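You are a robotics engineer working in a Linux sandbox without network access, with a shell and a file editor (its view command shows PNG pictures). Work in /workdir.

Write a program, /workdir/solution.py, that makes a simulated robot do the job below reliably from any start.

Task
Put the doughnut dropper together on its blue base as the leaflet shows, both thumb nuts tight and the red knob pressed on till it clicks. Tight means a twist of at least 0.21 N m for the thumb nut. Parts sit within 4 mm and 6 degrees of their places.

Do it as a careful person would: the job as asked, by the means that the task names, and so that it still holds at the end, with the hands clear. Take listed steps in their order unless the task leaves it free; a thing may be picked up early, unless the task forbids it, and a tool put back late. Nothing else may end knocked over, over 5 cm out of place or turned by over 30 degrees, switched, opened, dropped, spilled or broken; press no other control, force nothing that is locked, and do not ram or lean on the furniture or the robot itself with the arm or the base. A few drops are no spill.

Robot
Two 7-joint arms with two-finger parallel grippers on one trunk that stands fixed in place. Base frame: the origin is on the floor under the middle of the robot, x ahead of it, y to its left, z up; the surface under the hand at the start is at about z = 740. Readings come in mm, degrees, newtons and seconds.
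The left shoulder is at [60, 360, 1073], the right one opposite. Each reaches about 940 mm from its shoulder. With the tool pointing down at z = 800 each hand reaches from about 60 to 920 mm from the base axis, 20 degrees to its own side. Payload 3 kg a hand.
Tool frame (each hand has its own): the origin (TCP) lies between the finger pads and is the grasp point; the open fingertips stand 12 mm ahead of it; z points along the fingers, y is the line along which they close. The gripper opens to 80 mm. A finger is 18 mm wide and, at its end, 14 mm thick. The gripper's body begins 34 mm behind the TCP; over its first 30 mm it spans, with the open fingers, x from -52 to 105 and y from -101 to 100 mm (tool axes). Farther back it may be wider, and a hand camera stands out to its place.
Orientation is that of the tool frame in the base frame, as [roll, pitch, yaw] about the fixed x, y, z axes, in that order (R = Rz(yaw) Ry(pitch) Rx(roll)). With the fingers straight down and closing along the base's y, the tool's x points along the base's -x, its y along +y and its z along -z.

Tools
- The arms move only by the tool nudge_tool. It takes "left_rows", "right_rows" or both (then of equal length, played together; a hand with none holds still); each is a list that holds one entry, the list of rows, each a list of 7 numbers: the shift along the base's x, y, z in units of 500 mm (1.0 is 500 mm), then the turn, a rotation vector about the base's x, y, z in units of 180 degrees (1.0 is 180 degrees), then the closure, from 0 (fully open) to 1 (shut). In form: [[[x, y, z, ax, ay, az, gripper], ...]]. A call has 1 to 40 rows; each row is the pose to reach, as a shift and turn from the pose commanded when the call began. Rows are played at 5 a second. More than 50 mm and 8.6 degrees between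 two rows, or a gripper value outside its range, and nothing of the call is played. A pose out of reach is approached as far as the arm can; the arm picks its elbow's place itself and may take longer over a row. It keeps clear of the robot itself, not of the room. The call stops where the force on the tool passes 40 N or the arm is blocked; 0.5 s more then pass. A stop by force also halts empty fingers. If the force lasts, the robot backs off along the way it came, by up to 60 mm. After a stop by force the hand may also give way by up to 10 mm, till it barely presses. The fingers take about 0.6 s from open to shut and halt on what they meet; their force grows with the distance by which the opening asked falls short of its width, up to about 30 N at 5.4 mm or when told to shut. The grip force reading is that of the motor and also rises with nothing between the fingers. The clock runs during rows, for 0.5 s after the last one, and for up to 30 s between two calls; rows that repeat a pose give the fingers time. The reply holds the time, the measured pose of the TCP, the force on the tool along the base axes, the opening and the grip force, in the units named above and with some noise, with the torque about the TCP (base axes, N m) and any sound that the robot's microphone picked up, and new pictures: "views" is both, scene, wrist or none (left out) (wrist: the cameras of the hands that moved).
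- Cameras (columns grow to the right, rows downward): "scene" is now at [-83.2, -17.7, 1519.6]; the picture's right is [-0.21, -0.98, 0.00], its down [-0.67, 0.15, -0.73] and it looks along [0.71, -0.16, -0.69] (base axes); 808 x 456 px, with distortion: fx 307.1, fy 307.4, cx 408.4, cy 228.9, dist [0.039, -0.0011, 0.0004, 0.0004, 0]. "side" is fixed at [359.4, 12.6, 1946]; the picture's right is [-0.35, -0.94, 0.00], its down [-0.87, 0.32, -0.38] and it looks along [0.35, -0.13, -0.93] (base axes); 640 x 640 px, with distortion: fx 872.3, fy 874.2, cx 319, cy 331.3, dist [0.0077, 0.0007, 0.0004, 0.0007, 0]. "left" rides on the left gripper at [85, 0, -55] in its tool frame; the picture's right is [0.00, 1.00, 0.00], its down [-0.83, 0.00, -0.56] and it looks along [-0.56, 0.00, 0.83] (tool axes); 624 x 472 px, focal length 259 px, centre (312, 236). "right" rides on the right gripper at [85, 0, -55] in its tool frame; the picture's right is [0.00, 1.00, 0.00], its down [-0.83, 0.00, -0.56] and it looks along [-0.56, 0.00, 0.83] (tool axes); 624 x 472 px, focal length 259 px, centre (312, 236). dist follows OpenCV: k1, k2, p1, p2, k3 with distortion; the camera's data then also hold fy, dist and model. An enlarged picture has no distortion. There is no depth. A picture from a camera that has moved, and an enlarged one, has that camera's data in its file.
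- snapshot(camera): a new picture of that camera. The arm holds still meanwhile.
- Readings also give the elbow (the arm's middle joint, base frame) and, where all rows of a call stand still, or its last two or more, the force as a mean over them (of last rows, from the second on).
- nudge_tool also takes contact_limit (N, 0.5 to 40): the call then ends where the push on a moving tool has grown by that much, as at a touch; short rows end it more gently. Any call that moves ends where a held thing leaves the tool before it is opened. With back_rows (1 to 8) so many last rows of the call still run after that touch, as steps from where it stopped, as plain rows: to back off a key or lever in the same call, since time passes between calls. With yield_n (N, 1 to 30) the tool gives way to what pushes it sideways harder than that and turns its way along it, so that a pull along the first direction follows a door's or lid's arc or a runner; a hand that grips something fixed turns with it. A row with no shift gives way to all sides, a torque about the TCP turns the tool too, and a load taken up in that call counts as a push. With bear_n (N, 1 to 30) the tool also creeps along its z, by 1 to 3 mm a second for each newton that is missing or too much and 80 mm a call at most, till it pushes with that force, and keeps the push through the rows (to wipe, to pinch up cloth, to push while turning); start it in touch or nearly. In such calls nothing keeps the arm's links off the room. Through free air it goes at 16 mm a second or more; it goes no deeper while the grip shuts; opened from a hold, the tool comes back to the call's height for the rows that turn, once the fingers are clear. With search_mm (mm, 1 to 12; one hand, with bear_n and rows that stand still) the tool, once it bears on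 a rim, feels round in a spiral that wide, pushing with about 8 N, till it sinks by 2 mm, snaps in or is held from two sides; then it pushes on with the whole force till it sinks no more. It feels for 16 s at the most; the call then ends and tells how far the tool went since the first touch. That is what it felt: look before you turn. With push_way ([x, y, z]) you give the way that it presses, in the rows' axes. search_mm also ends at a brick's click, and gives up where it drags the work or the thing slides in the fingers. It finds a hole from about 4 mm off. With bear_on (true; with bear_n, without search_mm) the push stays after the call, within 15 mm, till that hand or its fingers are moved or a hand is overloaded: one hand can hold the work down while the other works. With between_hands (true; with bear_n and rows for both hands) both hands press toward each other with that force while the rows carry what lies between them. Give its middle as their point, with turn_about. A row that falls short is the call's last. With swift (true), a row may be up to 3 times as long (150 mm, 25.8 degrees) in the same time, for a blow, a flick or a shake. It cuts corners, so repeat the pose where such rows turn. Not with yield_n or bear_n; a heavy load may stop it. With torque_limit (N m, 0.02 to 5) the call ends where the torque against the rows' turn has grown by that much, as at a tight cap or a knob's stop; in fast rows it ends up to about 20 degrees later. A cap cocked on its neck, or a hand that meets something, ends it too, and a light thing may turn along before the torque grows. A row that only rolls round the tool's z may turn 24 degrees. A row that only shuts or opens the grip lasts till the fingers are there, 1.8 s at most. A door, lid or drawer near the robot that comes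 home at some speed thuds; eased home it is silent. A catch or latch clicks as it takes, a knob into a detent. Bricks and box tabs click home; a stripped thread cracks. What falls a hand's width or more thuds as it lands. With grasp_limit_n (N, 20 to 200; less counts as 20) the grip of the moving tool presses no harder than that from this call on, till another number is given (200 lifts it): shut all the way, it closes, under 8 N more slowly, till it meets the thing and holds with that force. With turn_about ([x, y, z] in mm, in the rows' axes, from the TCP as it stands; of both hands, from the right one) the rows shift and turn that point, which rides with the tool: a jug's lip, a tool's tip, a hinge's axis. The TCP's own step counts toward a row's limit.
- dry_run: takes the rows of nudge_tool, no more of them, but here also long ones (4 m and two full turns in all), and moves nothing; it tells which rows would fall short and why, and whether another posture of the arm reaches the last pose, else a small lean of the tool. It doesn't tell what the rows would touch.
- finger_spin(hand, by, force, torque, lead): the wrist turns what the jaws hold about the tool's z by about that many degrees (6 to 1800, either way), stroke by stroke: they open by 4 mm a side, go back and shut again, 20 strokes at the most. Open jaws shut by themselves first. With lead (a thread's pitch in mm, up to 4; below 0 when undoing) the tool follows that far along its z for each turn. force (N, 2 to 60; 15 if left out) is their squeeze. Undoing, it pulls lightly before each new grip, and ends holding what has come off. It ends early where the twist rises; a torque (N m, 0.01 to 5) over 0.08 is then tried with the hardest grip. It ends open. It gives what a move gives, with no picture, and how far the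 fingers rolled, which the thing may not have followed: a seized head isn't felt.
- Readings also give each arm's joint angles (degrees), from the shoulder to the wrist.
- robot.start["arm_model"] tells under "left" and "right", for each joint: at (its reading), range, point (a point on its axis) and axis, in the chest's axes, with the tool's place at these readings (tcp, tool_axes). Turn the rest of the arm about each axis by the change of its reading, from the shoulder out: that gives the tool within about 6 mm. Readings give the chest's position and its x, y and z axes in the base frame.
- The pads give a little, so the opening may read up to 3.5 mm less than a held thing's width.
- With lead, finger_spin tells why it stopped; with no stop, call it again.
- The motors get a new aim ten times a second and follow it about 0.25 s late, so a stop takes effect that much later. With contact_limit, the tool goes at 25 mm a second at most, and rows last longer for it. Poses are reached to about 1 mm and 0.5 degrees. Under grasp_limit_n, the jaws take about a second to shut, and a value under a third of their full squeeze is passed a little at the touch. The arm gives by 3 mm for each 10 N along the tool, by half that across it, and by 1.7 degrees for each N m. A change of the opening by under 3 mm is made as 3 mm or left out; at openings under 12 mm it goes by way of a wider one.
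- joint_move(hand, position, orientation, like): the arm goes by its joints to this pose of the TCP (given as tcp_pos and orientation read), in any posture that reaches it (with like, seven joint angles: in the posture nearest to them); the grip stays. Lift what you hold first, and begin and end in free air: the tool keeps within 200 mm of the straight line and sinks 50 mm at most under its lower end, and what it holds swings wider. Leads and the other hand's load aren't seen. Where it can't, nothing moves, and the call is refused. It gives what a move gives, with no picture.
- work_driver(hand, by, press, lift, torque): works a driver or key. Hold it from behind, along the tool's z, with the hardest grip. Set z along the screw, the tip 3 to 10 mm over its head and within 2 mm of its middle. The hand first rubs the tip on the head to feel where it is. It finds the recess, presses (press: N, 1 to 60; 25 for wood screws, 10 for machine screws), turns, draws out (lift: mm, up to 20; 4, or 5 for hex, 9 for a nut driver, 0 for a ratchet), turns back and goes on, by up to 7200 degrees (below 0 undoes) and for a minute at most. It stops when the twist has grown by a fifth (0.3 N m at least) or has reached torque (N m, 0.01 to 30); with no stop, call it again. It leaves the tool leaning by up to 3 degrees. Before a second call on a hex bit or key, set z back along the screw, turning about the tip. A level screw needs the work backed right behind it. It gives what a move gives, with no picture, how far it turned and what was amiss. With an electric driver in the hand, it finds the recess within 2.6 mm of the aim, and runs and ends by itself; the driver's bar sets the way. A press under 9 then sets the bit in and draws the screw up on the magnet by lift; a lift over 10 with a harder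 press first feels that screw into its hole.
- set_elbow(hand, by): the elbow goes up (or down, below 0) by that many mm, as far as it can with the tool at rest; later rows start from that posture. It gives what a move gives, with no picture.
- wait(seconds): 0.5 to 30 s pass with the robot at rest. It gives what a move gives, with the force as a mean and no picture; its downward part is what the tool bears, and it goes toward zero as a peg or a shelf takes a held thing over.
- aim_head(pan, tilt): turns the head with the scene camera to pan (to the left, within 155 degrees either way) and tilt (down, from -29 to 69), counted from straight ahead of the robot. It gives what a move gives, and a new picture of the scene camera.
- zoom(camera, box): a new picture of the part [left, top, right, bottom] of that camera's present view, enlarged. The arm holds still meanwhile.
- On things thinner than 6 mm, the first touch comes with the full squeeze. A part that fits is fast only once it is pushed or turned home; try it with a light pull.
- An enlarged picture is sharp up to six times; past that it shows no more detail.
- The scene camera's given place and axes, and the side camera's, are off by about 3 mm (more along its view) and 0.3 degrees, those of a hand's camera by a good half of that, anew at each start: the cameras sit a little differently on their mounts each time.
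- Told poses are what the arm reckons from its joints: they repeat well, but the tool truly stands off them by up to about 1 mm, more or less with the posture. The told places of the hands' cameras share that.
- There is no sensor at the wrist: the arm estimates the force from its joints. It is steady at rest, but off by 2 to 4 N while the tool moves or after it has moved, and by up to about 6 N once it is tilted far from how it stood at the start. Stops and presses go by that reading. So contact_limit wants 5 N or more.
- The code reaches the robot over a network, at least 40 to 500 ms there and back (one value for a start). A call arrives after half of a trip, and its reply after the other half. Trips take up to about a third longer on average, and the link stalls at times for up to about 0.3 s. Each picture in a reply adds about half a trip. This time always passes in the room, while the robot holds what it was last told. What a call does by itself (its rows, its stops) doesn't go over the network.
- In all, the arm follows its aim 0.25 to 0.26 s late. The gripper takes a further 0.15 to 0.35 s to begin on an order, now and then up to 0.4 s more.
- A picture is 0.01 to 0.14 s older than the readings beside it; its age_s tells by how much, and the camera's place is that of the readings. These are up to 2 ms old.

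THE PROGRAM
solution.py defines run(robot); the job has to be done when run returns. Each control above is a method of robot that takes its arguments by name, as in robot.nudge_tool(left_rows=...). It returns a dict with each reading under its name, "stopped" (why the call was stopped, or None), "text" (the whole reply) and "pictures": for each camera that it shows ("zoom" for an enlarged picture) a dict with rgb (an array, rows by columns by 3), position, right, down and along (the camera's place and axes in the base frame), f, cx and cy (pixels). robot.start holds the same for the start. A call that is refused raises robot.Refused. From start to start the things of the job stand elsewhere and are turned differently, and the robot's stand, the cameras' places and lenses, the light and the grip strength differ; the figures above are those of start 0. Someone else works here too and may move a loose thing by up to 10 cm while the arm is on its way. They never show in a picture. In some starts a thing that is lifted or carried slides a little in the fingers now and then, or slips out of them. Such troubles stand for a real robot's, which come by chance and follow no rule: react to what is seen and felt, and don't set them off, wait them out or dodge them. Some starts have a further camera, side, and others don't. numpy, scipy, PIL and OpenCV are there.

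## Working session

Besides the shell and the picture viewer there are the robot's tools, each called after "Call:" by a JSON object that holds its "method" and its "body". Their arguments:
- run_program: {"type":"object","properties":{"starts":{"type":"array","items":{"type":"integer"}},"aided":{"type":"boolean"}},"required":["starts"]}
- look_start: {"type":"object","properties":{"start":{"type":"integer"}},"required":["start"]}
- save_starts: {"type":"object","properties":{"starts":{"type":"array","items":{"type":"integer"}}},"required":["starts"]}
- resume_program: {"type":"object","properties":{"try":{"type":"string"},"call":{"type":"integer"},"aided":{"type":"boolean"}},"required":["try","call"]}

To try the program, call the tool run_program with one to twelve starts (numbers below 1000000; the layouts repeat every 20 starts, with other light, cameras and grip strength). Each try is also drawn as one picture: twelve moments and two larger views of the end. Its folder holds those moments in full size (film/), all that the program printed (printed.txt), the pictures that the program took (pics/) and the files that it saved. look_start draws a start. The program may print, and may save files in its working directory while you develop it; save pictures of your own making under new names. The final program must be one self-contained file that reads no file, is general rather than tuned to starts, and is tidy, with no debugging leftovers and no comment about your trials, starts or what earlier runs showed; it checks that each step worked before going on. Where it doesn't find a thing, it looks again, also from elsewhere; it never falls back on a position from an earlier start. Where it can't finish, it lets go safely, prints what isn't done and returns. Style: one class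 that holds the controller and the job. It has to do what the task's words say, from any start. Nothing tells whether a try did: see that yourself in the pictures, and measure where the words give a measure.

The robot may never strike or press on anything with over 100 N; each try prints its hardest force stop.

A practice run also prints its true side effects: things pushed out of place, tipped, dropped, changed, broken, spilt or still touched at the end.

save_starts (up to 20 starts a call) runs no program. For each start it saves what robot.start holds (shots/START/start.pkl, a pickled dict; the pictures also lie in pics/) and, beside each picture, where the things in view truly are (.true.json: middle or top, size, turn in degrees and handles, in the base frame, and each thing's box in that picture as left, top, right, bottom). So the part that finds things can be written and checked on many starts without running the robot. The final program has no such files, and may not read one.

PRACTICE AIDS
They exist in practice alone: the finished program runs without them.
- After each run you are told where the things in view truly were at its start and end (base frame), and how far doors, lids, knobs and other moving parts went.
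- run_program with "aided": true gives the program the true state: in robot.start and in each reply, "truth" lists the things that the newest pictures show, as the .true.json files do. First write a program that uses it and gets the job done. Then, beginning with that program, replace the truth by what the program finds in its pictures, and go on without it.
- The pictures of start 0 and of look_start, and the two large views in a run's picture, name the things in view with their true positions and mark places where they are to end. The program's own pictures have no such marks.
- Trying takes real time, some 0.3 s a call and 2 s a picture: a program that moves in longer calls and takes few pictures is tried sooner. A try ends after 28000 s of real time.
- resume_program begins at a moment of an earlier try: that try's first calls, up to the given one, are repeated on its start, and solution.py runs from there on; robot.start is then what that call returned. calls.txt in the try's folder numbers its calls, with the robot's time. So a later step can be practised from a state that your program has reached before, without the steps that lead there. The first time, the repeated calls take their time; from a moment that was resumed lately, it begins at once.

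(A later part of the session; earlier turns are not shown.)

```bash
cd /workdir; cat src/a_geometry.py src/b_kit.py
```

```text
"""Puts the doughnut dropper together on its blue base, as the leaflet shows.

Every part has a small solid model. Its outline is matched against the pictures, first by a search
and then by a fit, on the board as well as between the fingers. Grips and paths are chosen against
a height map of what has been seen. Lengths are in mm, angles in degrees, poses are 4 x 4 matrices.
"""
import re
from contextlib import suppress
from functools import cache, partial
from types import SimpleNamespace as Record

import cv2
import numpy as np
from scipy.spatial.transform import Rotation


# ---------------------------------------------------------------------------------------- poses

def shift(x=0.0, y=0.0, z=0.0):
    pose = np.eye(4)
    pose[:3, 3] = x, y, z
    return pose


def turn(x=0.0, y=0.0, z=0.0):
    """The turn by a rotation vector."""
    pose = np.eye(4)
    pose[:3, :3] = Rotation.from_rotvec([x, y, z], degrees=True).as_matrix()
    return pose


def turned(pose, vector, pivot):
    """The pose after a turn by a rotation vector about a point."""
    return shift(*pivot) @ turn(*vector) @ shift(*-np.asarray(pivot)) @ pose


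def raised(poses, heights):
    return poses + np.multiply.outer(heights, shift(z=1) - np.eye(4))


def turn_between(start, end):
    return Rotation.from_matrix(end[:3, :3] @ start[:3, :3].T).as_rotvec(degrees=True)


def carry(pose, points):
    """Points of a frame in the frame's parent; pose may also be a stack of poses."""
    points = np.asarray(points, float)
    if points.ndim == 1:
        return pose[..., :3, :3] @ points + pose[..., :3, 3]
    return points @ np.swapaxes(pose[..., :3, :3], -1, -2) + pose[..., None, :3, 3]


def length(vector):
    return np.linalg.norm(vector, axis=-1)


def tilt(pose):
    return np.degrees(np.arccos(np.clip(pose[..., 2, 2], -1, 1)))


def spaced(start, end, gap):
    """Evenly spread points between two ends."""
    start, end = np.asarray(start, float), np.asarray(end, float)
    count = max(1, int(round(length(end - start) / gap)))
    return start + (end - start) * (np.arange(count)[:, None] + 0.5) / count


def lattice(*axes):
    return np.stack(np.meshgrid(*axes, indexing="ij"), -1).reshape(-1, len(axes))


def spread(span, step):
    """Steps from -span to span that include zero."""
    count = int(span / step + 1e-6)
    return np.arange(-count, count + 1) * float(step)


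def box_around(points, margin):
    return lattice(*zip(points.min(0) - margin, points.max(0) + margin))


def without(items, *unwanted):
    return [item for item in items if not any(item is other for other in unwanted)]


def some(points, count):
    return points[np.random.default_rng(0).permutation(len(points))[:count]]


# --------------------------------------------------------------------------------------- solids
# A solid has depth(points), positive inside it; edges(eye, gap), the points and directions of the
# lines that it may show to an eye; and skin(gap), points all over its surface.

def lathe(profile, y=0.0):
    """A turned solid. The profile lists its (radius, height) corners anticlockwise."""
    corners = np.array(profile, float)
    sides = np.roll(corners, -1, 0) - corners
    normals = sides[:, ::-1] * [1, -1] / length(sides)[:, None]
    axis = np.array([0, y, 0.0])
    cell, low = 0.2, np.array([0, corners[:, 1].min() - 3])
    columns, rows = ((corners.max(0) + 3 - low) / cell).astype(int)
    mask = np.zeros((rows, columns), np.uint8)
    cv2.fillPoly(mask, [np.round((corners - low) / cell).astype(np.int32)], 1)
    table = cell * (cv2.distanceTransform(mask, cv2.DIST_L2, 3) - cv2.distanceTransform(1 - mask, cv2.DIST_L2, 3))

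    def ring(radius, height, angles):
        return axis + np.stack(np.broadcast_arrays(radius * np.cos(angles), radius * np.sin(angles), height), -1)

    def around(radius, gap):
        return np.linspace(0, 2 * np.pi, max(12, int(2 * np.pi * radius / gap)), endpoint=False)

    def depth(points):
        column = np.hypot(points[..., 0], points[..., 1] - y) / cell + 0.5
        row = (points[..., 2] - low[1]) / cell + 0.5
        return table[np.clip(row, 0, rows - 1).astype(int), np.minimum(column, columns - 1).astype(int)]

    def edges(eye, gap):
        eye = eye - axis
        distance, bearing = np.hypot(*eye[:2]) + 1e-6, np.arctan2(eye[1], eye[0])
        lines = []
        for corner, side, normal, before in zip(corners, sides, normals, np.roll(normals, 1, 0)):
            if corner[0] > 0:
                angles = around(corner[0], gap)
                sight = np.c_[distance * np.cos(angles - bearing), np.full(len(angles), eye[2])] - corner
                facing = (sight @ normal > 0).astype(int) + (sight @ before > 0)
                angles = angles[(facing == 1) | ((facing == 2) & (normal @ before < 0.87))]
                lines.append((ring(*corner, angles), ring(1, 0, angles + np.pi / 2) - axis))
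            if normal[0] > 0.1:
                cosine = (normal @ corner - normal[1] * eye[2]) / (normal[0] * distance)
                if abs(cosine) < 1:
                    along = spaced(corner, corner + side, gap)
                    for angle in bearing + np.arccos(cosine) * np.array([-1, 1]):
                        way = (ring(*side, angle) - axis) / length(side)
                        lines.append((ring(*along.T, angle), np.tile(way, (len(along), 1))))
        return lines

    def skin(gap):
        places = np.vstack([corners] + [spaced(c, c + s, gap) for c, s in zip(corners, sides)])
        return np.vstack([ring(r, z, around(r, gap)) for r, z in places if r > 0])

    return Record(depth=depth, edges=edges, skin=skin)


def block(xs, ys, zs, rounded=False):
    """A box between these limits. Rounded edges show only against the background."""
    low, high = np.sort(np.array([xs, ys, zs], float)).T
    middle, half = (low + high) / 2, (high - low) / 2

    def depth(points):
        return (half - abs(points - middle)).min(-1)

    def edges(eye, gap):
        lines = []
        for way in np.eye(3):
            for signs in lattice([-1, 1], [-1, 1]):
                signs = np.insert(signs, way.argmax(), 0)
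                if 0 < (signs * (eye - middle) > half).sum() < 3 - rounded:
                    points = spaced(middle + half * (signs - way), middle + half * (signs + way), gap)
                    lines.append((points, np.tile(way, (len(points), 1))))
        return lines

    def skin(gap):
        points = lattice(*[np.linspace(a, b, int(np.ceil((b - a) / gap)) + 1) for a, b in zip(low, high)])
        return points[depth(points) < 1e-6]

    return Record(depth=depth, edges=edges, skin=skin)


def tube(outer, inner, low, high):
    return lathe([(inner, low), (outer, low), (outer, high), (inner, high)])


def wires(ends):
    """Bare straight edges, each given by its two ends."""
    def edges(_eye, gap):
        lines = [(spaced(a, b, gap), np.subtract(b, a) / length(np.subtract(b, a))) for a, b in ends]
        return [(points, np.tile(way, (len(points), 1))) for points, way in lines]

    return Record(depth=lambda points: np.full(points.shape[:-1], -9.0), edges=edges,
                  skin=lambda gap: np.vstack([spaced(a, b, gap) for a, b in ends]))


def model(*solids, gap=1.5, **traits):
    """Solids joined into one shape, with its middle and the radius of the ball that holds it."""
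    skin = np.vstack([solid.skin(gap) for solid in solids])
    middle = (skin.min(0) + skin.max(0)) / 2
    return Record(solids=solids, skin=skin, dots=some(skin, 600), middle=middle, radius=length(skin - middle).max(),
                  **traits)


def thing(shape, pose, riders=()):
    """A shape at a pose. Its riders are things whose poses count from its own."""
    return Record(shape=shape, pose=pose, riders=list(riders))


def moved(item, pose):
    return thing(item.shape, pose, item.riders)


def pieces(items):
    """The things and their riders, each at its pose in the room."""
    return [piece for item in items
            for piece in [item] + [thing(rider.shape, item.pose @ rider.pose) for rider in item.riders]]


def middle_of(item):
    return carry(item.pose, item.shape.middle)


# ----------------------------------------------------------------------------------------- hand

DOWN = turn(y=180)
UP = np.array([0, 0, 1.0])
HANDS = ("right", "left")
CAMERA_MOUNT = shift(85, 0, -55) @ turn(y=-34.2) @ turn(z=90)
BODY = model(block((-22, 22), (-102, 102), (-60, -34)), block((-30, 30), (-104, 104), (-115, -60)),
             block((-52, -22), (-16, 16), (-82, -45)), block((30, 72), (-6, 6), (-98, -72)),
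             block((72, 108), (-14, 14), (-85, -66)), block((78, 96), (-14, 14), (-66, -50)), gap=10)
BODY_CORNERS = model(*BODY.solids, gap=300).skin
BACK = shift(z=-25)   # the last stretch to a grip goes along the fingers


@cache
def fingers(opening):
    """The two fingers in the tool's frame."""
    steps = [(9, (0, 14.5), (-7, 12)), (10, (7, 20.5), (-15, -7)), (10.5, (11, 26.5), (-35, -15))]
    return model(*[block((-half, half), side * (opening / 2 + np.array(ys)), zs)
                   for half, ys, zs in steps for side in (-1, 1)], gap=5)


def pad_edges(opening):
    """The edges of the dark finger pads that a hand's own camera sees sharply."""
    corners = [((8.6, 1, 9.25), (8.6, 8, 9.25)), ((8.6, 9.63, 7.9), (8.6, 9.63, -4.1)),
               ((6, 8.6, -5.6), (-8, 8.4, -5.6)), ((-9.4, 1, -5.33), (-9.4, 7.5, -5.33))]
    return model(wires([(np.array(ends) + [0, opening / 2, 0]) * [1, side, 1] for ends in corners for side in (-1, 1)]))


def pinches(frames, width, aheads=(5, 8), cost=0.0, spare=14, pitches=range(-170, 181, 10)):
    """Grips that pinch the origin of one of the frames along its y, with the tool pitched about that line.

    The pinch lies by one of aheads in front of the TCP. Frames and aheads come in the order of preference."""
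    return [Record(pose=frame @ DOWN @ turn(y=pitch) @ shift(z=-ahead), width=width, opening=min(width + spare, 80),
                   cost=cost + 0.2 * min(choice, 3) + 0.3 * depth + abs(pitch) / 200)
            for choice, frame in enumerate(frames) for depth, ahead in enumerate(aheads) for pitch in pitches]


def across(*heights, bearings=(0,), y=0):
    """Frames for pinching a part across its axis."""
    return [shift(0, y, height) @ turn(z=bearing) for height in heights for bearing in bearings]


def end_pinches(height, radius=0):
    """Grips on a round part by its two ends, at that distance from its axis."""
    frames = [shift(radius, 0, height / 2) @ turn(y=90) @ turn(z=bearing) for bearing in (90, 270)]
    return pinches(frames, height, (4, 8), cost=2, pitches=[0])


def astride(radius, height, slope=0):
    """Frames for pinching a vessel's wall, with one finger inside."""
    return [shift(0, radius, height) @ turn(x=-slope) @ turn(z=bearing) for bearing in (0, 180)]


def suits(grip, skin):
    """Whether the hand can slide into the grip and shut without meeting the part's skin elsewhere."""
    points = carry(np.linalg.inv(grip.pose), skin)
    passing = np.vstack([points + UP * back for back in (0, 12, 25)])
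    tests = (BODY, points, 4), (fingers(grip.width + 3), points, 0), (fingers(grip.opening), passing, 1)
    return all(solid.depth(probes).max() < -margin for part, probes, margin in tests for solid in part.solids)


# ------------------------------------------------------------------------------------------ kit
# A part's frame has its origin in the middle of the foot and z up; long parts lie along y.

def kind(name, colour, solids, tilts=(0,), grips=(), is_round=True, reversible=False, holder=()):
    """A kind of part. It can rest at each of the tilts; a reversible one works either way up."""
    shape = model(*solids, name=name, colour=colour, tilts=tilts, is_round=is_round, reversible=reversible,
                  holder=holder and model(*holder))
    skin = some(shape.skin, 2000)
    shape.grips = [grip for grip in grips if suits(grip, skin)]
    spins = [turn(z=angle) for angle in range(0, 360, 15 if is_round else 180)]
    flips = [np.eye(4)] + [turned(np.eye(4), (0, 180, 0), shape.middle)] * reversible
    shape.symmetries = np.array([flip @ spin for flip in flips for spin in spins])
    return shape


def peg(height):
    return [lathe([(0, 0), (3.5, 0), (3.5, height), (0, height)])]


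TABLE_HEIGHT = 740
BOARD_THICKNESS = 12
PLATE_TOP = 15.4
POST_TOP = 111
POSTS = (-80, 80)
REST_HEIGHT = 14

BOARD = kind("board", "wood", [block((-160, 160), (-360, 360), (-BOARD_THICKNESS, 0), rounded=True)], is_round=False)
BASE = kind("base", "blue",
            [block((-54.4, 54.4), (-104.6, 104.6), (3, 13.3), rounded=True), tube(42, 38.9, PLATE_TOP, 19.9)]
            + [lathe([(0, PLATE_TOP), (4, PLATE_TOP), (4, POST_TOP - 2.5), (3, POST_TOP), (0, POST_TOP)], y) for y in POSTS],
            is_round=False)
PAN = kind("drip pan", "pale", [lathe([(0, 0), (35.8, 0), (43.1, 23.8), (40, 23.8), (33, 2.6), (0, 2.6)])],
           tilts=(0, 180), grips=pinches(astride(39.5, 17.5, 17), 3.5, (4, 8), spare=19))
SPACER = kind("spacer tube", "black", [tube(11, 4.5, 0, 70)], tilts=(0, 90),
              grips=pinches(across(61, 48, 35), 22) + end_pinches(70), reversible=True, holder=peg(20))
BRIDGE = kind("bridge plate", "pale",
              [tube(35, 25.5, 0, 8)] + [block((-14, 14), (side * 28, side * 95), (0, 8)) for side in (-1, 1)],
              grips=pinches(across(4, 6, bearings=(90,)), 70, (3, 7.5))
              + pinches(across(4, 6, bearings=(90,), y=50) + across(6, bearings=(90,), y=-50), 28, (7.5,), cost=2)
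              + pinches([turn(z=90) @ frame for frame in astride(29.4, 6)], 11.2, (7.5,), cost=2),
              is_round=False, reversible=True,
              holder=[block((-22, 22), (y - 4, y + 4), (-REST_HEIGHT, 0)) for y in (-60, 60)])
NUT = kind("thumb nut", "gold", [lathe([(4.3, 0), (9.2, 0), (9.2, 4.8), (14, 4.8), (14, 16), (4.3, 16)])],
           tilts=(0, 46, 90, 180), holder=peg(10),
           grips=pinches(across(10, 13.5, 7), 28) + end_pinches(16))
SLEEVE = kind("forming sleeve", "pale",
              [lathe([(18, 0), (25, 0), (25, 32.3), (29.5, 32.3), (29.5, 43.2), (23.1, 43.2), (21.9, 41.3),
                      (21.9, 30.1), (18, 30.1)])],
              tilts=(0, 82, 180),
              grips=pinches(across(38, 41, 35), 59, (7.5, 3)) + pinches(across(18, 6), 50, (5,), cost=1)
              + end_pinches(43.2, 22))
HOPPER = kind("batter hopper", "pale",
              [lathe([(18, 0), (21, 0), (21, 12), (27, 12), (27, 20), (55, 66), (55, 87), (51, 87), (51, 67), (18, 13)])],
              tilts=(0, 63, 180), holder=[tube(29, 22, 0, 8)],
              grips=pinches(astride(53, 77), 4, (4,), spare=20) + pinches(across(15), 54, (7,), cost=1)
              + pinches(across(5), 42, (7,), cost=1))
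PLUNGER = kind("plunger", "pale",
               [lathe([(0, 0), (17.5, 0), (17.5, 8), (4, 8), (4, 20), (17.5, 20), (17.5, 28), (4, 28), (4, 124), (0, 124)]),
                lathe([(0, 124), (7.1, 124), (7.1, 159.3), (9.5, 159.3), (9.5, 163.3), (4, 163.3), (4, 174.6), (0, 174.6)]),
                block((-7.4, 7.4), (-63, 63), (119.2, 124.2))]
               + [block((-7.4, 7.4), (side * 57, side * 63), (110, 119.2)) for side in (-1, 1)],
               tilts=(0, 93), is_round=False, holder=[tube(25, 18.5, 0, 30)],
               grips=[grip for bearing in range(0, 180, 30) for grip in pinches(across(161.3, bearings=[bearing]), 19, (0, 8))]
               + pinches(across(143, 138), 14.2, cost=0.5) + pinches(across(70, 45, 100), 8, cost=1)
               + pinches(across(24), 35, cost=2))
KNOB = kind("knob", "red", [lathe([(0, 12), (4, 12), (4, 0), (9, 0), (16, 12), (16, 22), (9, 28), (0, 28)])],
            tilts=(0, 60, 90, 140, 180), holder=peg(10),
            grips=pinches(across(17, 20, 14), 32, (2, 5, 8)) + end_pinches(28))


def seat(shape, height, entry, slack, y=0, host=None):
    """A part's place on the base. Its foot comes to the height, and begins to engage at the entry. It may
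    be let go up to slack above its place. It sits in the host, or else on the base itself."""
    return Record(shape=shape, height=height, entry=entry, slack=slack, y=y, host=host)


NUT_SEATED = 93
THREAD_PITCH = 1.25
NUT_TURNING = Record(pose=shift(z=17.5) @ DOWN, opening=46)
KNOB_TAKING = Record(pose=shift(z=19) @ DOWN, opening=50)
KNOB_PRESSING = Record(pose=shift(z=44) @ DOWN, opening=0)
LEAFLET = [seat(PAN, PLATE_TOP, 20, 2),
           *[seat(SPACER, PLATE_TOP, POST_TOP, 50, y) for y in POSTS],
           seat(BRIDGE, 85, POST_TOP, 12),
           *[seat(NUT, 100, POST_TOP, 4, y) for y in POSTS],
           seat(SLEEVE, 60.6, 93, 22, host=BRIDGE),
           seat(HOPPER, 91.7, 104, 5, host=SLEEVE),
           seat(PLUNGER, 59.3, 110, 4, host=HOPPER),
           seat(KNOB, 222.6, 234, 3, host=PLUNGER)]
```

```bash
cd /workdir; cat src/c_vision.py src/d_arm.py
```

```text
# --------------------------------------------------------------------------------------- vision
# A view is a picture with its camera's pose (x right, y down, z along the view) and the things
# that moved with the camera and block a part of it: the fingers and what they hold.

def camera_pose(picture):
    pose = shift(*picture["position"])
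    pose[:3, :3] = np.transpose([picture["right"], picture["down"], picture["along"]])
    return pose


def make_view(picture, camera, blockers=()):
    rgb = picture["rgb"].astype(np.float32)
    tone = cv2.GaussianBlur(np.sqrt(255 * rgb), (0, 0), 0.8)
    across, down = (cv2.Sobel(tone, cv2.CV_32F, *order) / 8 for order in ((1, 0), (0, 1)))
    tensor = [(a * b).sum(2) for a, b in ((across, across), (across, down), (down, down))]
    grain = max(0.6, float(np.sqrt(np.median(tensor[0] + tensor[2]))))
    return Record(rgb=rgb, tone=tone, tensor=tensor, grain=grain, maps={}, unexplained=np.ones_like(tensor[0]),
                  camera=camera, blockers=list(blockers), f=picture["f"],
                  centre=np.array([picture["cx"], picture["cy"]]), size=np.array(rgb.shape[1::-1]))


def in_camera(view, points):
    return (points - view.camera[:3, 3]) @ view.camera[:3, :3]


def project(view, points):
    local = in_camera(view, points)
    return view.f * local[..., :2] / np.maximum(local[..., 2:], 1) + view.centre


def pixel_size(view, point):
    return max(in_camera(view, point)[2], 30) / view.f


def sample(image, pixels):
    return cv2.remap(image, (pixels - 0.5).astype(np.float32), None, cv2.INTER_LINEAR, borderMode=cv2.BORDER_REPLICATE)


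def in_picture(view, points, margin=-4):
    pixels = project(view, points)
    return ((pixels > -margin) & (pixels < view.size + margin)).all(-1)


def hidden(points, eye, items):
    """Which of the points the things hide from the eye."""
    result = np.zeros(len(points), bool)
    ranges = length(eye - points)
    rays = (eye - points) / ranges[:, None]
    for item in pieces(items):
        offset = middle_of(item) - points
        nearest = (offset * rays).sum(1)
        chord = np.sqrt(np.maximum(item.shape.radius ** 2 - length(offset) ** 2 + nearest ** 2, 0))
        start, end = np.maximum(nearest - chord, 0.8), np.minimum(nearest + chord, ranges)
        index = np.flatnonzero((end > start) & ~result)
        if len(index):
            steps = np.linspace(start[index], end[index], int(np.clip(item.shape.radius, 10, 90)), axis=1)
            inverse = np.linalg.inv(item.pose)
            probes = carry(inverse, points[index])[:, None] + steps[..., None] * (rays[index] @ inverse[:3, :3].T)[:, None]
            for solid in item.shape.solids:
                result[index] |= (solid.depth(probes) > 0.3).any(1)
    return result


def outline(item, view, others=(), count=400, margin=-4):
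    """Points in the room on those edges of the thing that the view should show, and the edges' directions."""
    eye = view.camera[:3, 3]
    gap = 2 * pixel_size(view, middle_of(item))
    points, ways = [], []
    for piece in pieces([item]):
        for solid in piece.shape.solids:
            line, way = (np.vstack(column) for column in zip(*solid.edges(carry(np.linalg.inv(piece.pose), eye), gap)))
            keep = in_picture(view, carry(piece.pose, line), margin)
            for other in piece.shape.solids:
                if other is not solid:
                    keep &= other.depth(line) < -0.4
            points.append(carry(piece.pose, line[keep]))
            ways.append(way[keep] @ piece.pose[:3, :3].T)
    stride = 1 + sum(map(len, points)) // count
    points, ways = np.vstack(points)[::stride], np.vstack(ways)[::stride]
    keep = ~hidden(points, eye, [item, *others])
    return points[keep], ways[keep]


def image_normals(view, points, ways):
    tangents = project(view, points + 0.1 * ways) - project(view, points)
    return tangents[:, ::-1] * [-1, 1] / (length(tangents)[:, None] + 1e-9)


def edge_maps(view, slack):
    """For eight directions, one map under the other: is there a sharp edge within slack pixels?"""
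    slack = int(np.clip(round(slack), 0, 12))
    if slack not in view.maps:
        xx, xy, yy = view.tensor
        strength = [np.sqrt(np.maximum(xx * np.cos(a) ** 2 + xy * np.sin(2 * a) + yy * np.sin(a) ** 2, 0))
                    for a in np.arange(8, dtype=np.float32) * np.float32(np.pi / 8)]
        disc = cv2.getStructuringElement(cv2.MORPH_ELLIPSE, (2 * slack + 1,) * 2)
        maps = []
        for k in range(8):
            edge = np.maximum(strength[k] - 1.5 * strength[k - 4] - view.grain, 0) / (strength[k] + 3 * view.grain)
            edge = cv2.GaussianBlur(cv2.dilate(edge * view.unexplained, disc), (0, 0), 0.3 + slack / 3)
            maps.append(edge - 0.6 * cv2.blur(edge, (8 * slack + 15,) * 2))
        view.maps[slack] = np.vstack(maps).astype(np.float32)
    return view.maps[slack]


def colour_map(view, colour):
    """How well each pixel has the colour, from 0 to 1."""
    if colour not in view.maps:
        red, green, blue = np.moveaxis(np.log(cv2.GaussianBlur(view.rgb, (0, 0), 1.2) + 6), 2, 0)
        likeness = {"blue": (blue - red) / 0.2,
                    "red": (red - green - 0.55) / 0.25,
                    "gold": np.minimum(green - blue - 0.55, 0.75 - red + green) / 0.2,
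                    "black": (np.median(red) - red - 0.6) / 0.4,
                    "wood": (red - blue - 0.4) / 0.15,
                    "pale": np.minimum(0.62 - red + blue, 0.2 + red - blue) / 0.2}[colour]
        view.maps[colour] = np.clip(likeness, 0, 1).astype(np.float32)
    return view.maps[colour]


def look_up(image, view, points, shifts, layers=0):
    """The image's values at the points after each of the shifts, and which of them lie in the picture."""
    local, steps = np.float32(in_camera(view, points).T), np.float32(shifts @ view.camera[:3, :3]).T
    x, y, z = (step[:, None] + place for step, place in zip(steps, local))
    scale = np.float32(view.f) / np.maximum(z, 1)
    (left, top), (width, height) = np.float32(view.centre - 0.5), view.size.tolist()
    x, y = x * scale + left, y * scale + top
    inside = (x > 1) & (x < width - 2) & (y > 1) & (y < height - 2)
    return cv2.remap(image, x, y + np.float32(layers * height), cv2.INTER_LINEAR) * inside, inside.sum(1)


def colour_share(item, view, shifts):
    """How much of the thing has its own colour after each of the shifts."""
    values, counts = look_up(colour_map(view, item.shape.colour), view, carry(item.pose, item.shape.dots[:40]), shifts)
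    return values.sum(1) / np.maximum(counts, 20)


def match(item, view, shifts, step, others=()):
    """How well the thing's outline lies on edges after each of the shifts, which are step apart."""
    pixel = pixel_size(view, middle_of(item))
    points, ways = outline(item, view, others, count=180, margin=abs(shifts).max() / pixel)
    if len(points) < 10:
        return np.zeros(len(shifts))
    normals = image_normals(view, points, ways)
    directions = np.round(np.arctan2(normals[:, 1], normals[:, 0]) * 8 / np.pi) % 8
    values, counts = look_up(edge_maps(view, 0.5 * step / pixel), view, points, shifts, directions)
    return values.sum(1) / np.maximum(counts, 0.6 * counts.max() + 1)


def edge_offsets(view, pixels, normals, reach):
    """How far along its normal the edge near each pixel lies, and how clear it is, from 0 to 1."""
    steps = spread(reach + 1.5, 0.5)
    line = pixels[:, None] + normals[:, None] * steps[:, None]
    sideways = normals[:, None, ::-1] * [-1.5, 1.5]
    profile = sum(sample(view.tone, line + k * sideways) for k in (-1, 0, 1)) / 3
    slope = length(profile[:, 2:] - profile[:, :-2])
    before, here, after = slope[:, :-2], slope[:, 1:-1], slope[:, 2:]
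    clarity = np.clip((here / view.grain - 1.5) / 3, 0, 1) * (here >= before) * (here >= after)
    clarity = clarity * sample(view.unexplained, line[:, 2:-2])
    steps = steps[2:-2]
    best = np.arange(len(pixels)), np.argmax(clarity * np.sqrt(here) * np.exp(-1.5 * (steps / reach) ** 2), 1)
    bend = np.minimum(before[best] - 2 * here[best] + after[best], -1e-6)
    return steps[best[1]] + np.clip(0.25 * (before[best] - after[best]) / bend, -0.5, 0.5), clarity[best]


def fit(item, views, others, freedom, reach=1.5, axes=np.eye(3), pivot=None):
    """Moves the thing's outline onto the edges of the views, which lie up to reach mm from it.

    freedom tells how far it may plausibly shift along the axes and turn about them at the pivot.
    Returns the pose and its support: the share of the visible outline that lies on an edge then."""
    pivot = middle_of(item) if pivot is None else pivot
    change, pose = np.zeros(6), item.pose
    for share in (1, 0.6, 0.35, 0.2, 0):
        seen, hits = [], []
        for view in views:
            points, ways = outline(moved(item, pose), view, [*others, *view.blockers])
            if len(points) >= 12:
                pixels, normals = project(view, points), image_normals(view, points, ways)
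                pixel = pixel_size(view, points.mean(0))
                near = max(1.0, 0.5 / pixel)
                span = max(2 * near, share * reach / pixel)
                offsets, clarity = edge_offsets(view, pixels, normals, span)
                targets = pixels + normals * offsets[:, None]
                seen.append((view, carry(np.linalg.inv(pose), points), targets, normals, clarity, span / 3))
                hits.extend(clarity * (abs(offsets) < near))
        if not seen:
            return item.pose, 0.0
        for _ in range(4 if share else 0):
            matrix = np.diag(1 / np.maximum(freedom, 1e-3) ** 2)
            pull = -matrix @ change
            for view, own_points, targets, normals, clarity, scale in seen:
                points = carry(pose, own_points)
                local = in_camera(view, points)
                misses = ((targets - project(view, points)) * normals).sum(1)
                slopes = np.c_[normals, -(normals * local[:, :2]).sum(1) / local[:, 2]] * view.f / local[:, 2:]
                slopes = slopes @ view.camera[:3, :3].T
                rows = np.c_[slopes @ axes, np.radians(np.cross(points - pivot, slopes)) @ axes]
                weights = clarity / (scale ** 2 + misses ** 2) / 10
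                matrix = matrix + rows.T @ (rows * weights[:, None])
                pull = pull + rows.T @ (weights * misses)
            change = change + np.linalg.solve(matrix, pull)
            pose = shift(*axes @ change[:3]) @ turned(item.pose, axes @ change[3:], pivot)
    in_the_open = sum(len(outline(moved(item, pose), view, view.blockers)[0]) for view in views)
    return pose, float(sum(hits) / max(len(hits), in_the_open / 2))


def best_fit(item, poses, views, others, freedom, **options):
    """The best of the fits that begin at each of the poses."""
    fits = [fit(moved(item, pose), views, others, freedom, **options) for pose in poses]
    return max(fits, key=lambda result: result[1], default=(item.pose, 0.0))


def ranked(scored):
    return [entry for _, entry in sorted(scored, key=lambda pair: -pair[0])]


def track(item, views, others, shifts, step, turns=((0, 0, 0),), pivot=None):
    """Poses near that of a thing, the likeliest first: each of the turns with its best shift."""
    pivot, turns = middle_of(item) if pivot is None else pivot, np.array(turns, float)
    shift_costs, turn_costs = (0.03 * length(changes) / (length(changes).max() + 1) for changes in (shifts, turns))
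    found = []
    for vector, cost in zip(turns, turn_costs):
        trial = moved(item, turned(item.pose, vector, pivot))
        scores = np.mean([match(trial, view, shifts, step, [*others, *view.blockers]) for view in views], 0) - shift_costs
        found.append((scores.max() - cost, shift(*shifts[scores.argmax()]) @ trial.pose))
    return ranked(found)


def explain(view, items, others):
    """The view without the edges that these things account for."""
    unexplained = view.unexplained.copy()
    for item in items:
        rest = without(others, item)
        pose, support = fit(item, [view], rest, [1.5] * 3 + [0.3] * 3, reach=3)
        points = outline(moved(item, pose) if support > 0.3 else item, view, [*rest, *view.blockers], count=4000)[0]
        width = int(2.5 + 0.6 / pixel_size(view, middle_of(item)))
        for pixel in project(view, points).astype(int).tolist():
            cv2.circle(unexplained, pixel, width, 0, -1)
    return Record(**{**vars(view), "maps": {}, "unexplained": unexplained})


def resting_poses(shape, tilts, gap=8):
    """The ways in which a part rests on a level surface at these tilts, with its middle over the origin.

    From one heading to the next, its ends move by about gap mm."""
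    poses = []
    for angle in tilts:
        lying = turn(y=angle) @ shift(*-shape.middle)
        lying = shift(z=-carry(lying, shape.skin)[:, 2].min()) @ lying
        arc = 360 if angle % 180 and not shape.reversible else 180
        count = 1 if shape.is_round and not angle % 180 else int(np.radians(arc) * max(shape.radius, 30) / gap) + 1
        poses += [turn(z=heading) @ lying for heading in (np.arange(count) - count // 2) * arc / count]
    return poses


def search(item, view, places, step, poses):
    """The likeliest poses of a thing that rests in one of the given ways at one of the places."""
    if not len(places):
        return []
    found = []
    tile = 0.2 * length(places.mean(0) - view.camera[:3, 3])
    tiles = np.unique(np.floor(places[:, :2] / tile), axis=0, return_inverse=True)[1].ravel()
    for index in range(tiles.max() + 1):
        centre = places[tiles == index].mean(0)
        shifts = places[tiles == index] - centre
        for pose in poses:
            trial = moved(item, shift(*centre) @ pose)
            colours = colour_share(trial, view, shifts)
            likely = np.flatnonzero(colours > 0.15)
            if len(likely):
                scores = match(trial, view, shifts[likely], step) + 0.15 * np.minimum(colours[likely], 0.7)
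                found.append((scores.max(), shift(*shifts[likely[scores.argmax()]]) @ trial.pose))
    return ranked(found)


# ------------------------------------------------------------------------------------------ arm

SWIVEL = -15   # the third joint's angle at work, which keeps the elbow in and off walls beside the robot


def arm_model(start, hand):
    """An arm's joints in the room's frame."""
    told = start["arm_model"][hand]
    chest = shift(*start["chest position"])
    chest[:3, :3] = np.transpose(start["chest axes"])
    tool = shift(*told["tcp"])
    tool[:3, :3] = Rotation.from_matrix(np.transpose(told["tool_axes"])).as_matrix()
    axes = np.array(told["axis"]) @ chest[:3, :3].T
    return Record(at=np.array(told["at"]), limits=np.array(told["range"]), points=carry(chest, told["point"]),
                  axes=axes / length(axes)[:, None], tool=chest @ tool)


def forward(arm, joints):
    """The tool's poses, and the joints' points and axes, for rows of joint angles."""
    frames = np.tile(np.eye(4), (len(joints), 1, 1))
    points, axes = [], []
    for point, axis, angles in zip(arm.points, arm.axes, np.radians(joints - arm.at).T[..., None, None]):
        points.append(carry(frames, point))
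        axes.append(frames[:, :3, :3] @ axis)
        hinge = np.zeros((4, 4))
        hinge[:3] = np.cross(axis, np.vstack([np.eye(3), -point])).T
        frames = frames @ (np.eye(4) + np.sin(angles) * hinge + (1 - np.cos(angles)) * (hinge @ hinge))
    return frames @ arm.tool, np.stack(points, 1), np.stack(axes, 1)


def posture(arm, goals, swivel=SWIVEL):
    """Elbow-up postures for tool poses: the joint angles, how far each falls short, how awkward it is,
    and points along the middle of the arm."""
    low, high = arm.limits[:, 0] + 14.0, arm.limits[:, 1] - 14.0
    low[2:6], high[2], high[4] = (swivel, 42, -115, 15), swivel, 115
    reach = goals[:, :3, 3] - arm.points[0]
    bearing = np.degrees(np.arctan2(reach[:, 1], reach[:, 0]))
    joints = np.tile([0, 30, 0, 90, 0, 60, 0.0], (len(goals), 1))
    joints[:, 0] = bearing
    joints[:, 6] = bearing - np.degrees(np.arctan2(goals[:, 1, 1], goals[:, 0, 1])) + 90
    joints[:, [0, 6]] *= np.sign(arm.axes[0, 2])
    middle = (low[6] + high[6]) / 2
    step = np.zeros_like(joints)
    for _ in range(25):
        joints = joints + np.degrees(step * np.minimum(1, 0.4 / (abs(step).max(1, keepdims=True) + 1e-9)))
        joints[:, 6] = (joints[:, 6] - middle + 180) % 360 + middle - 180
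        joints[:, :6] = np.clip(joints[:, :6], low[:6], high[:6])
        tools, points, axes = forward(arm, joints)
        twist = Rotation.from_matrix(goals[:, :3, :3] @ tools[:, :3, :3].transpose(0, 2, 1)).as_rotvec()
        error = np.c_[goals[:, :3, 3] - tools[:, :3, 3], 400 * twist]
        slopes = np.concatenate([np.cross(axes, tools[:, None, :3, 3] - points), 400 * axes], 2)
        urge = (slopes @ error[..., None])[..., 0]
        slopes[:, :6][(((joints <= low) & (urge <= 0)) | ((joints >= high) & (urge >= 0)))[:, :6]] = 0
        step = np.linalg.solve(slopes @ slopes.transpose(0, 2, 1) + 200 * np.eye(7), slopes @ error[..., None])[..., 0]
    spare = np.minimum(joints - low, high - joints)[:, 3:]
    strain = (np.maximum(1 - spare / 25, 0) ** 2).sum(1) + abs(joints[:, 6] - middle / 2) / 600
    strain[spare[:, 3] < 0] = np.inf
    wrist, elbow = points[:, 4], points[:, 3]
    line = [carry(goals, (0, 0, -back)) for back in (140, 180, 220)] + list(np.linspace(wrist, elbow, 8))
    return Record(joints=joints, short=length(error), strain=strain, line=np.stack(line, 1))


def within_reach(arm, goals):
    """The poses, each drawn toward the shoulder as far as it needs to be reached."""
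    goals = goals.copy()
    for _ in range(4):
        short = posture(arm, goals).short
        if short.max() < 1:
            break
        inward = (arm.points[0] - goals[:, :3, 3]) * [1, 1, 0]
        goals[:, :3, 3] += inward * (np.where(short < 1, 0, 1.2 * short + 1) / length(inward))[:, None]
    return goals


# ------------------------------------------------------------------------------------ clearance

MAP_CORNER, MAP_SIZE = np.array([200, -800]), np.array([1000, 1600])


def height_map(items, board, table):
    """The highest point over each square millimetre."""
    top = np.full(MAP_SIZE, table, np.float32)
    if board is not None:
        corners = carry(board.pose, box_around(board.shape.skin, 0))[:, :2] - MAP_CORNER
        cv2.fillConvexPoly(top, cv2.convexHull(corners[:, ::-1].astype(np.int32)), float(board.pose[2, 3]))
    for item in pieces(items):
        points = carry(item.pose, item.shape.skin)
        np.maximum.at(top, map_cells(points), points[:, 2].astype(np.float32))
    return {0: top}


def map_cells(points):
    cells = np.clip(points[..., :2] - MAP_CORNER, 0, MAP_SIZE - 1).astype(int)
    return cells[..., 0], cells[..., 1]


def lift_needed(terrain, points, margin):
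    """How far each set of points must rise to be above everything within margin mm of it sideways."""
    if margin not in terrain:
        form = cv2.MORPH_ELLIPSE if margin < 15 else cv2.MORPH_RECT
        terrain[margin] = cv2.dilate(terrain[0], cv2.getStructuringElement(form, (2 * margin + 1,) * 2))
    return (terrain[margin][map_cells(points)] - points[..., 2]).max(-1)
```

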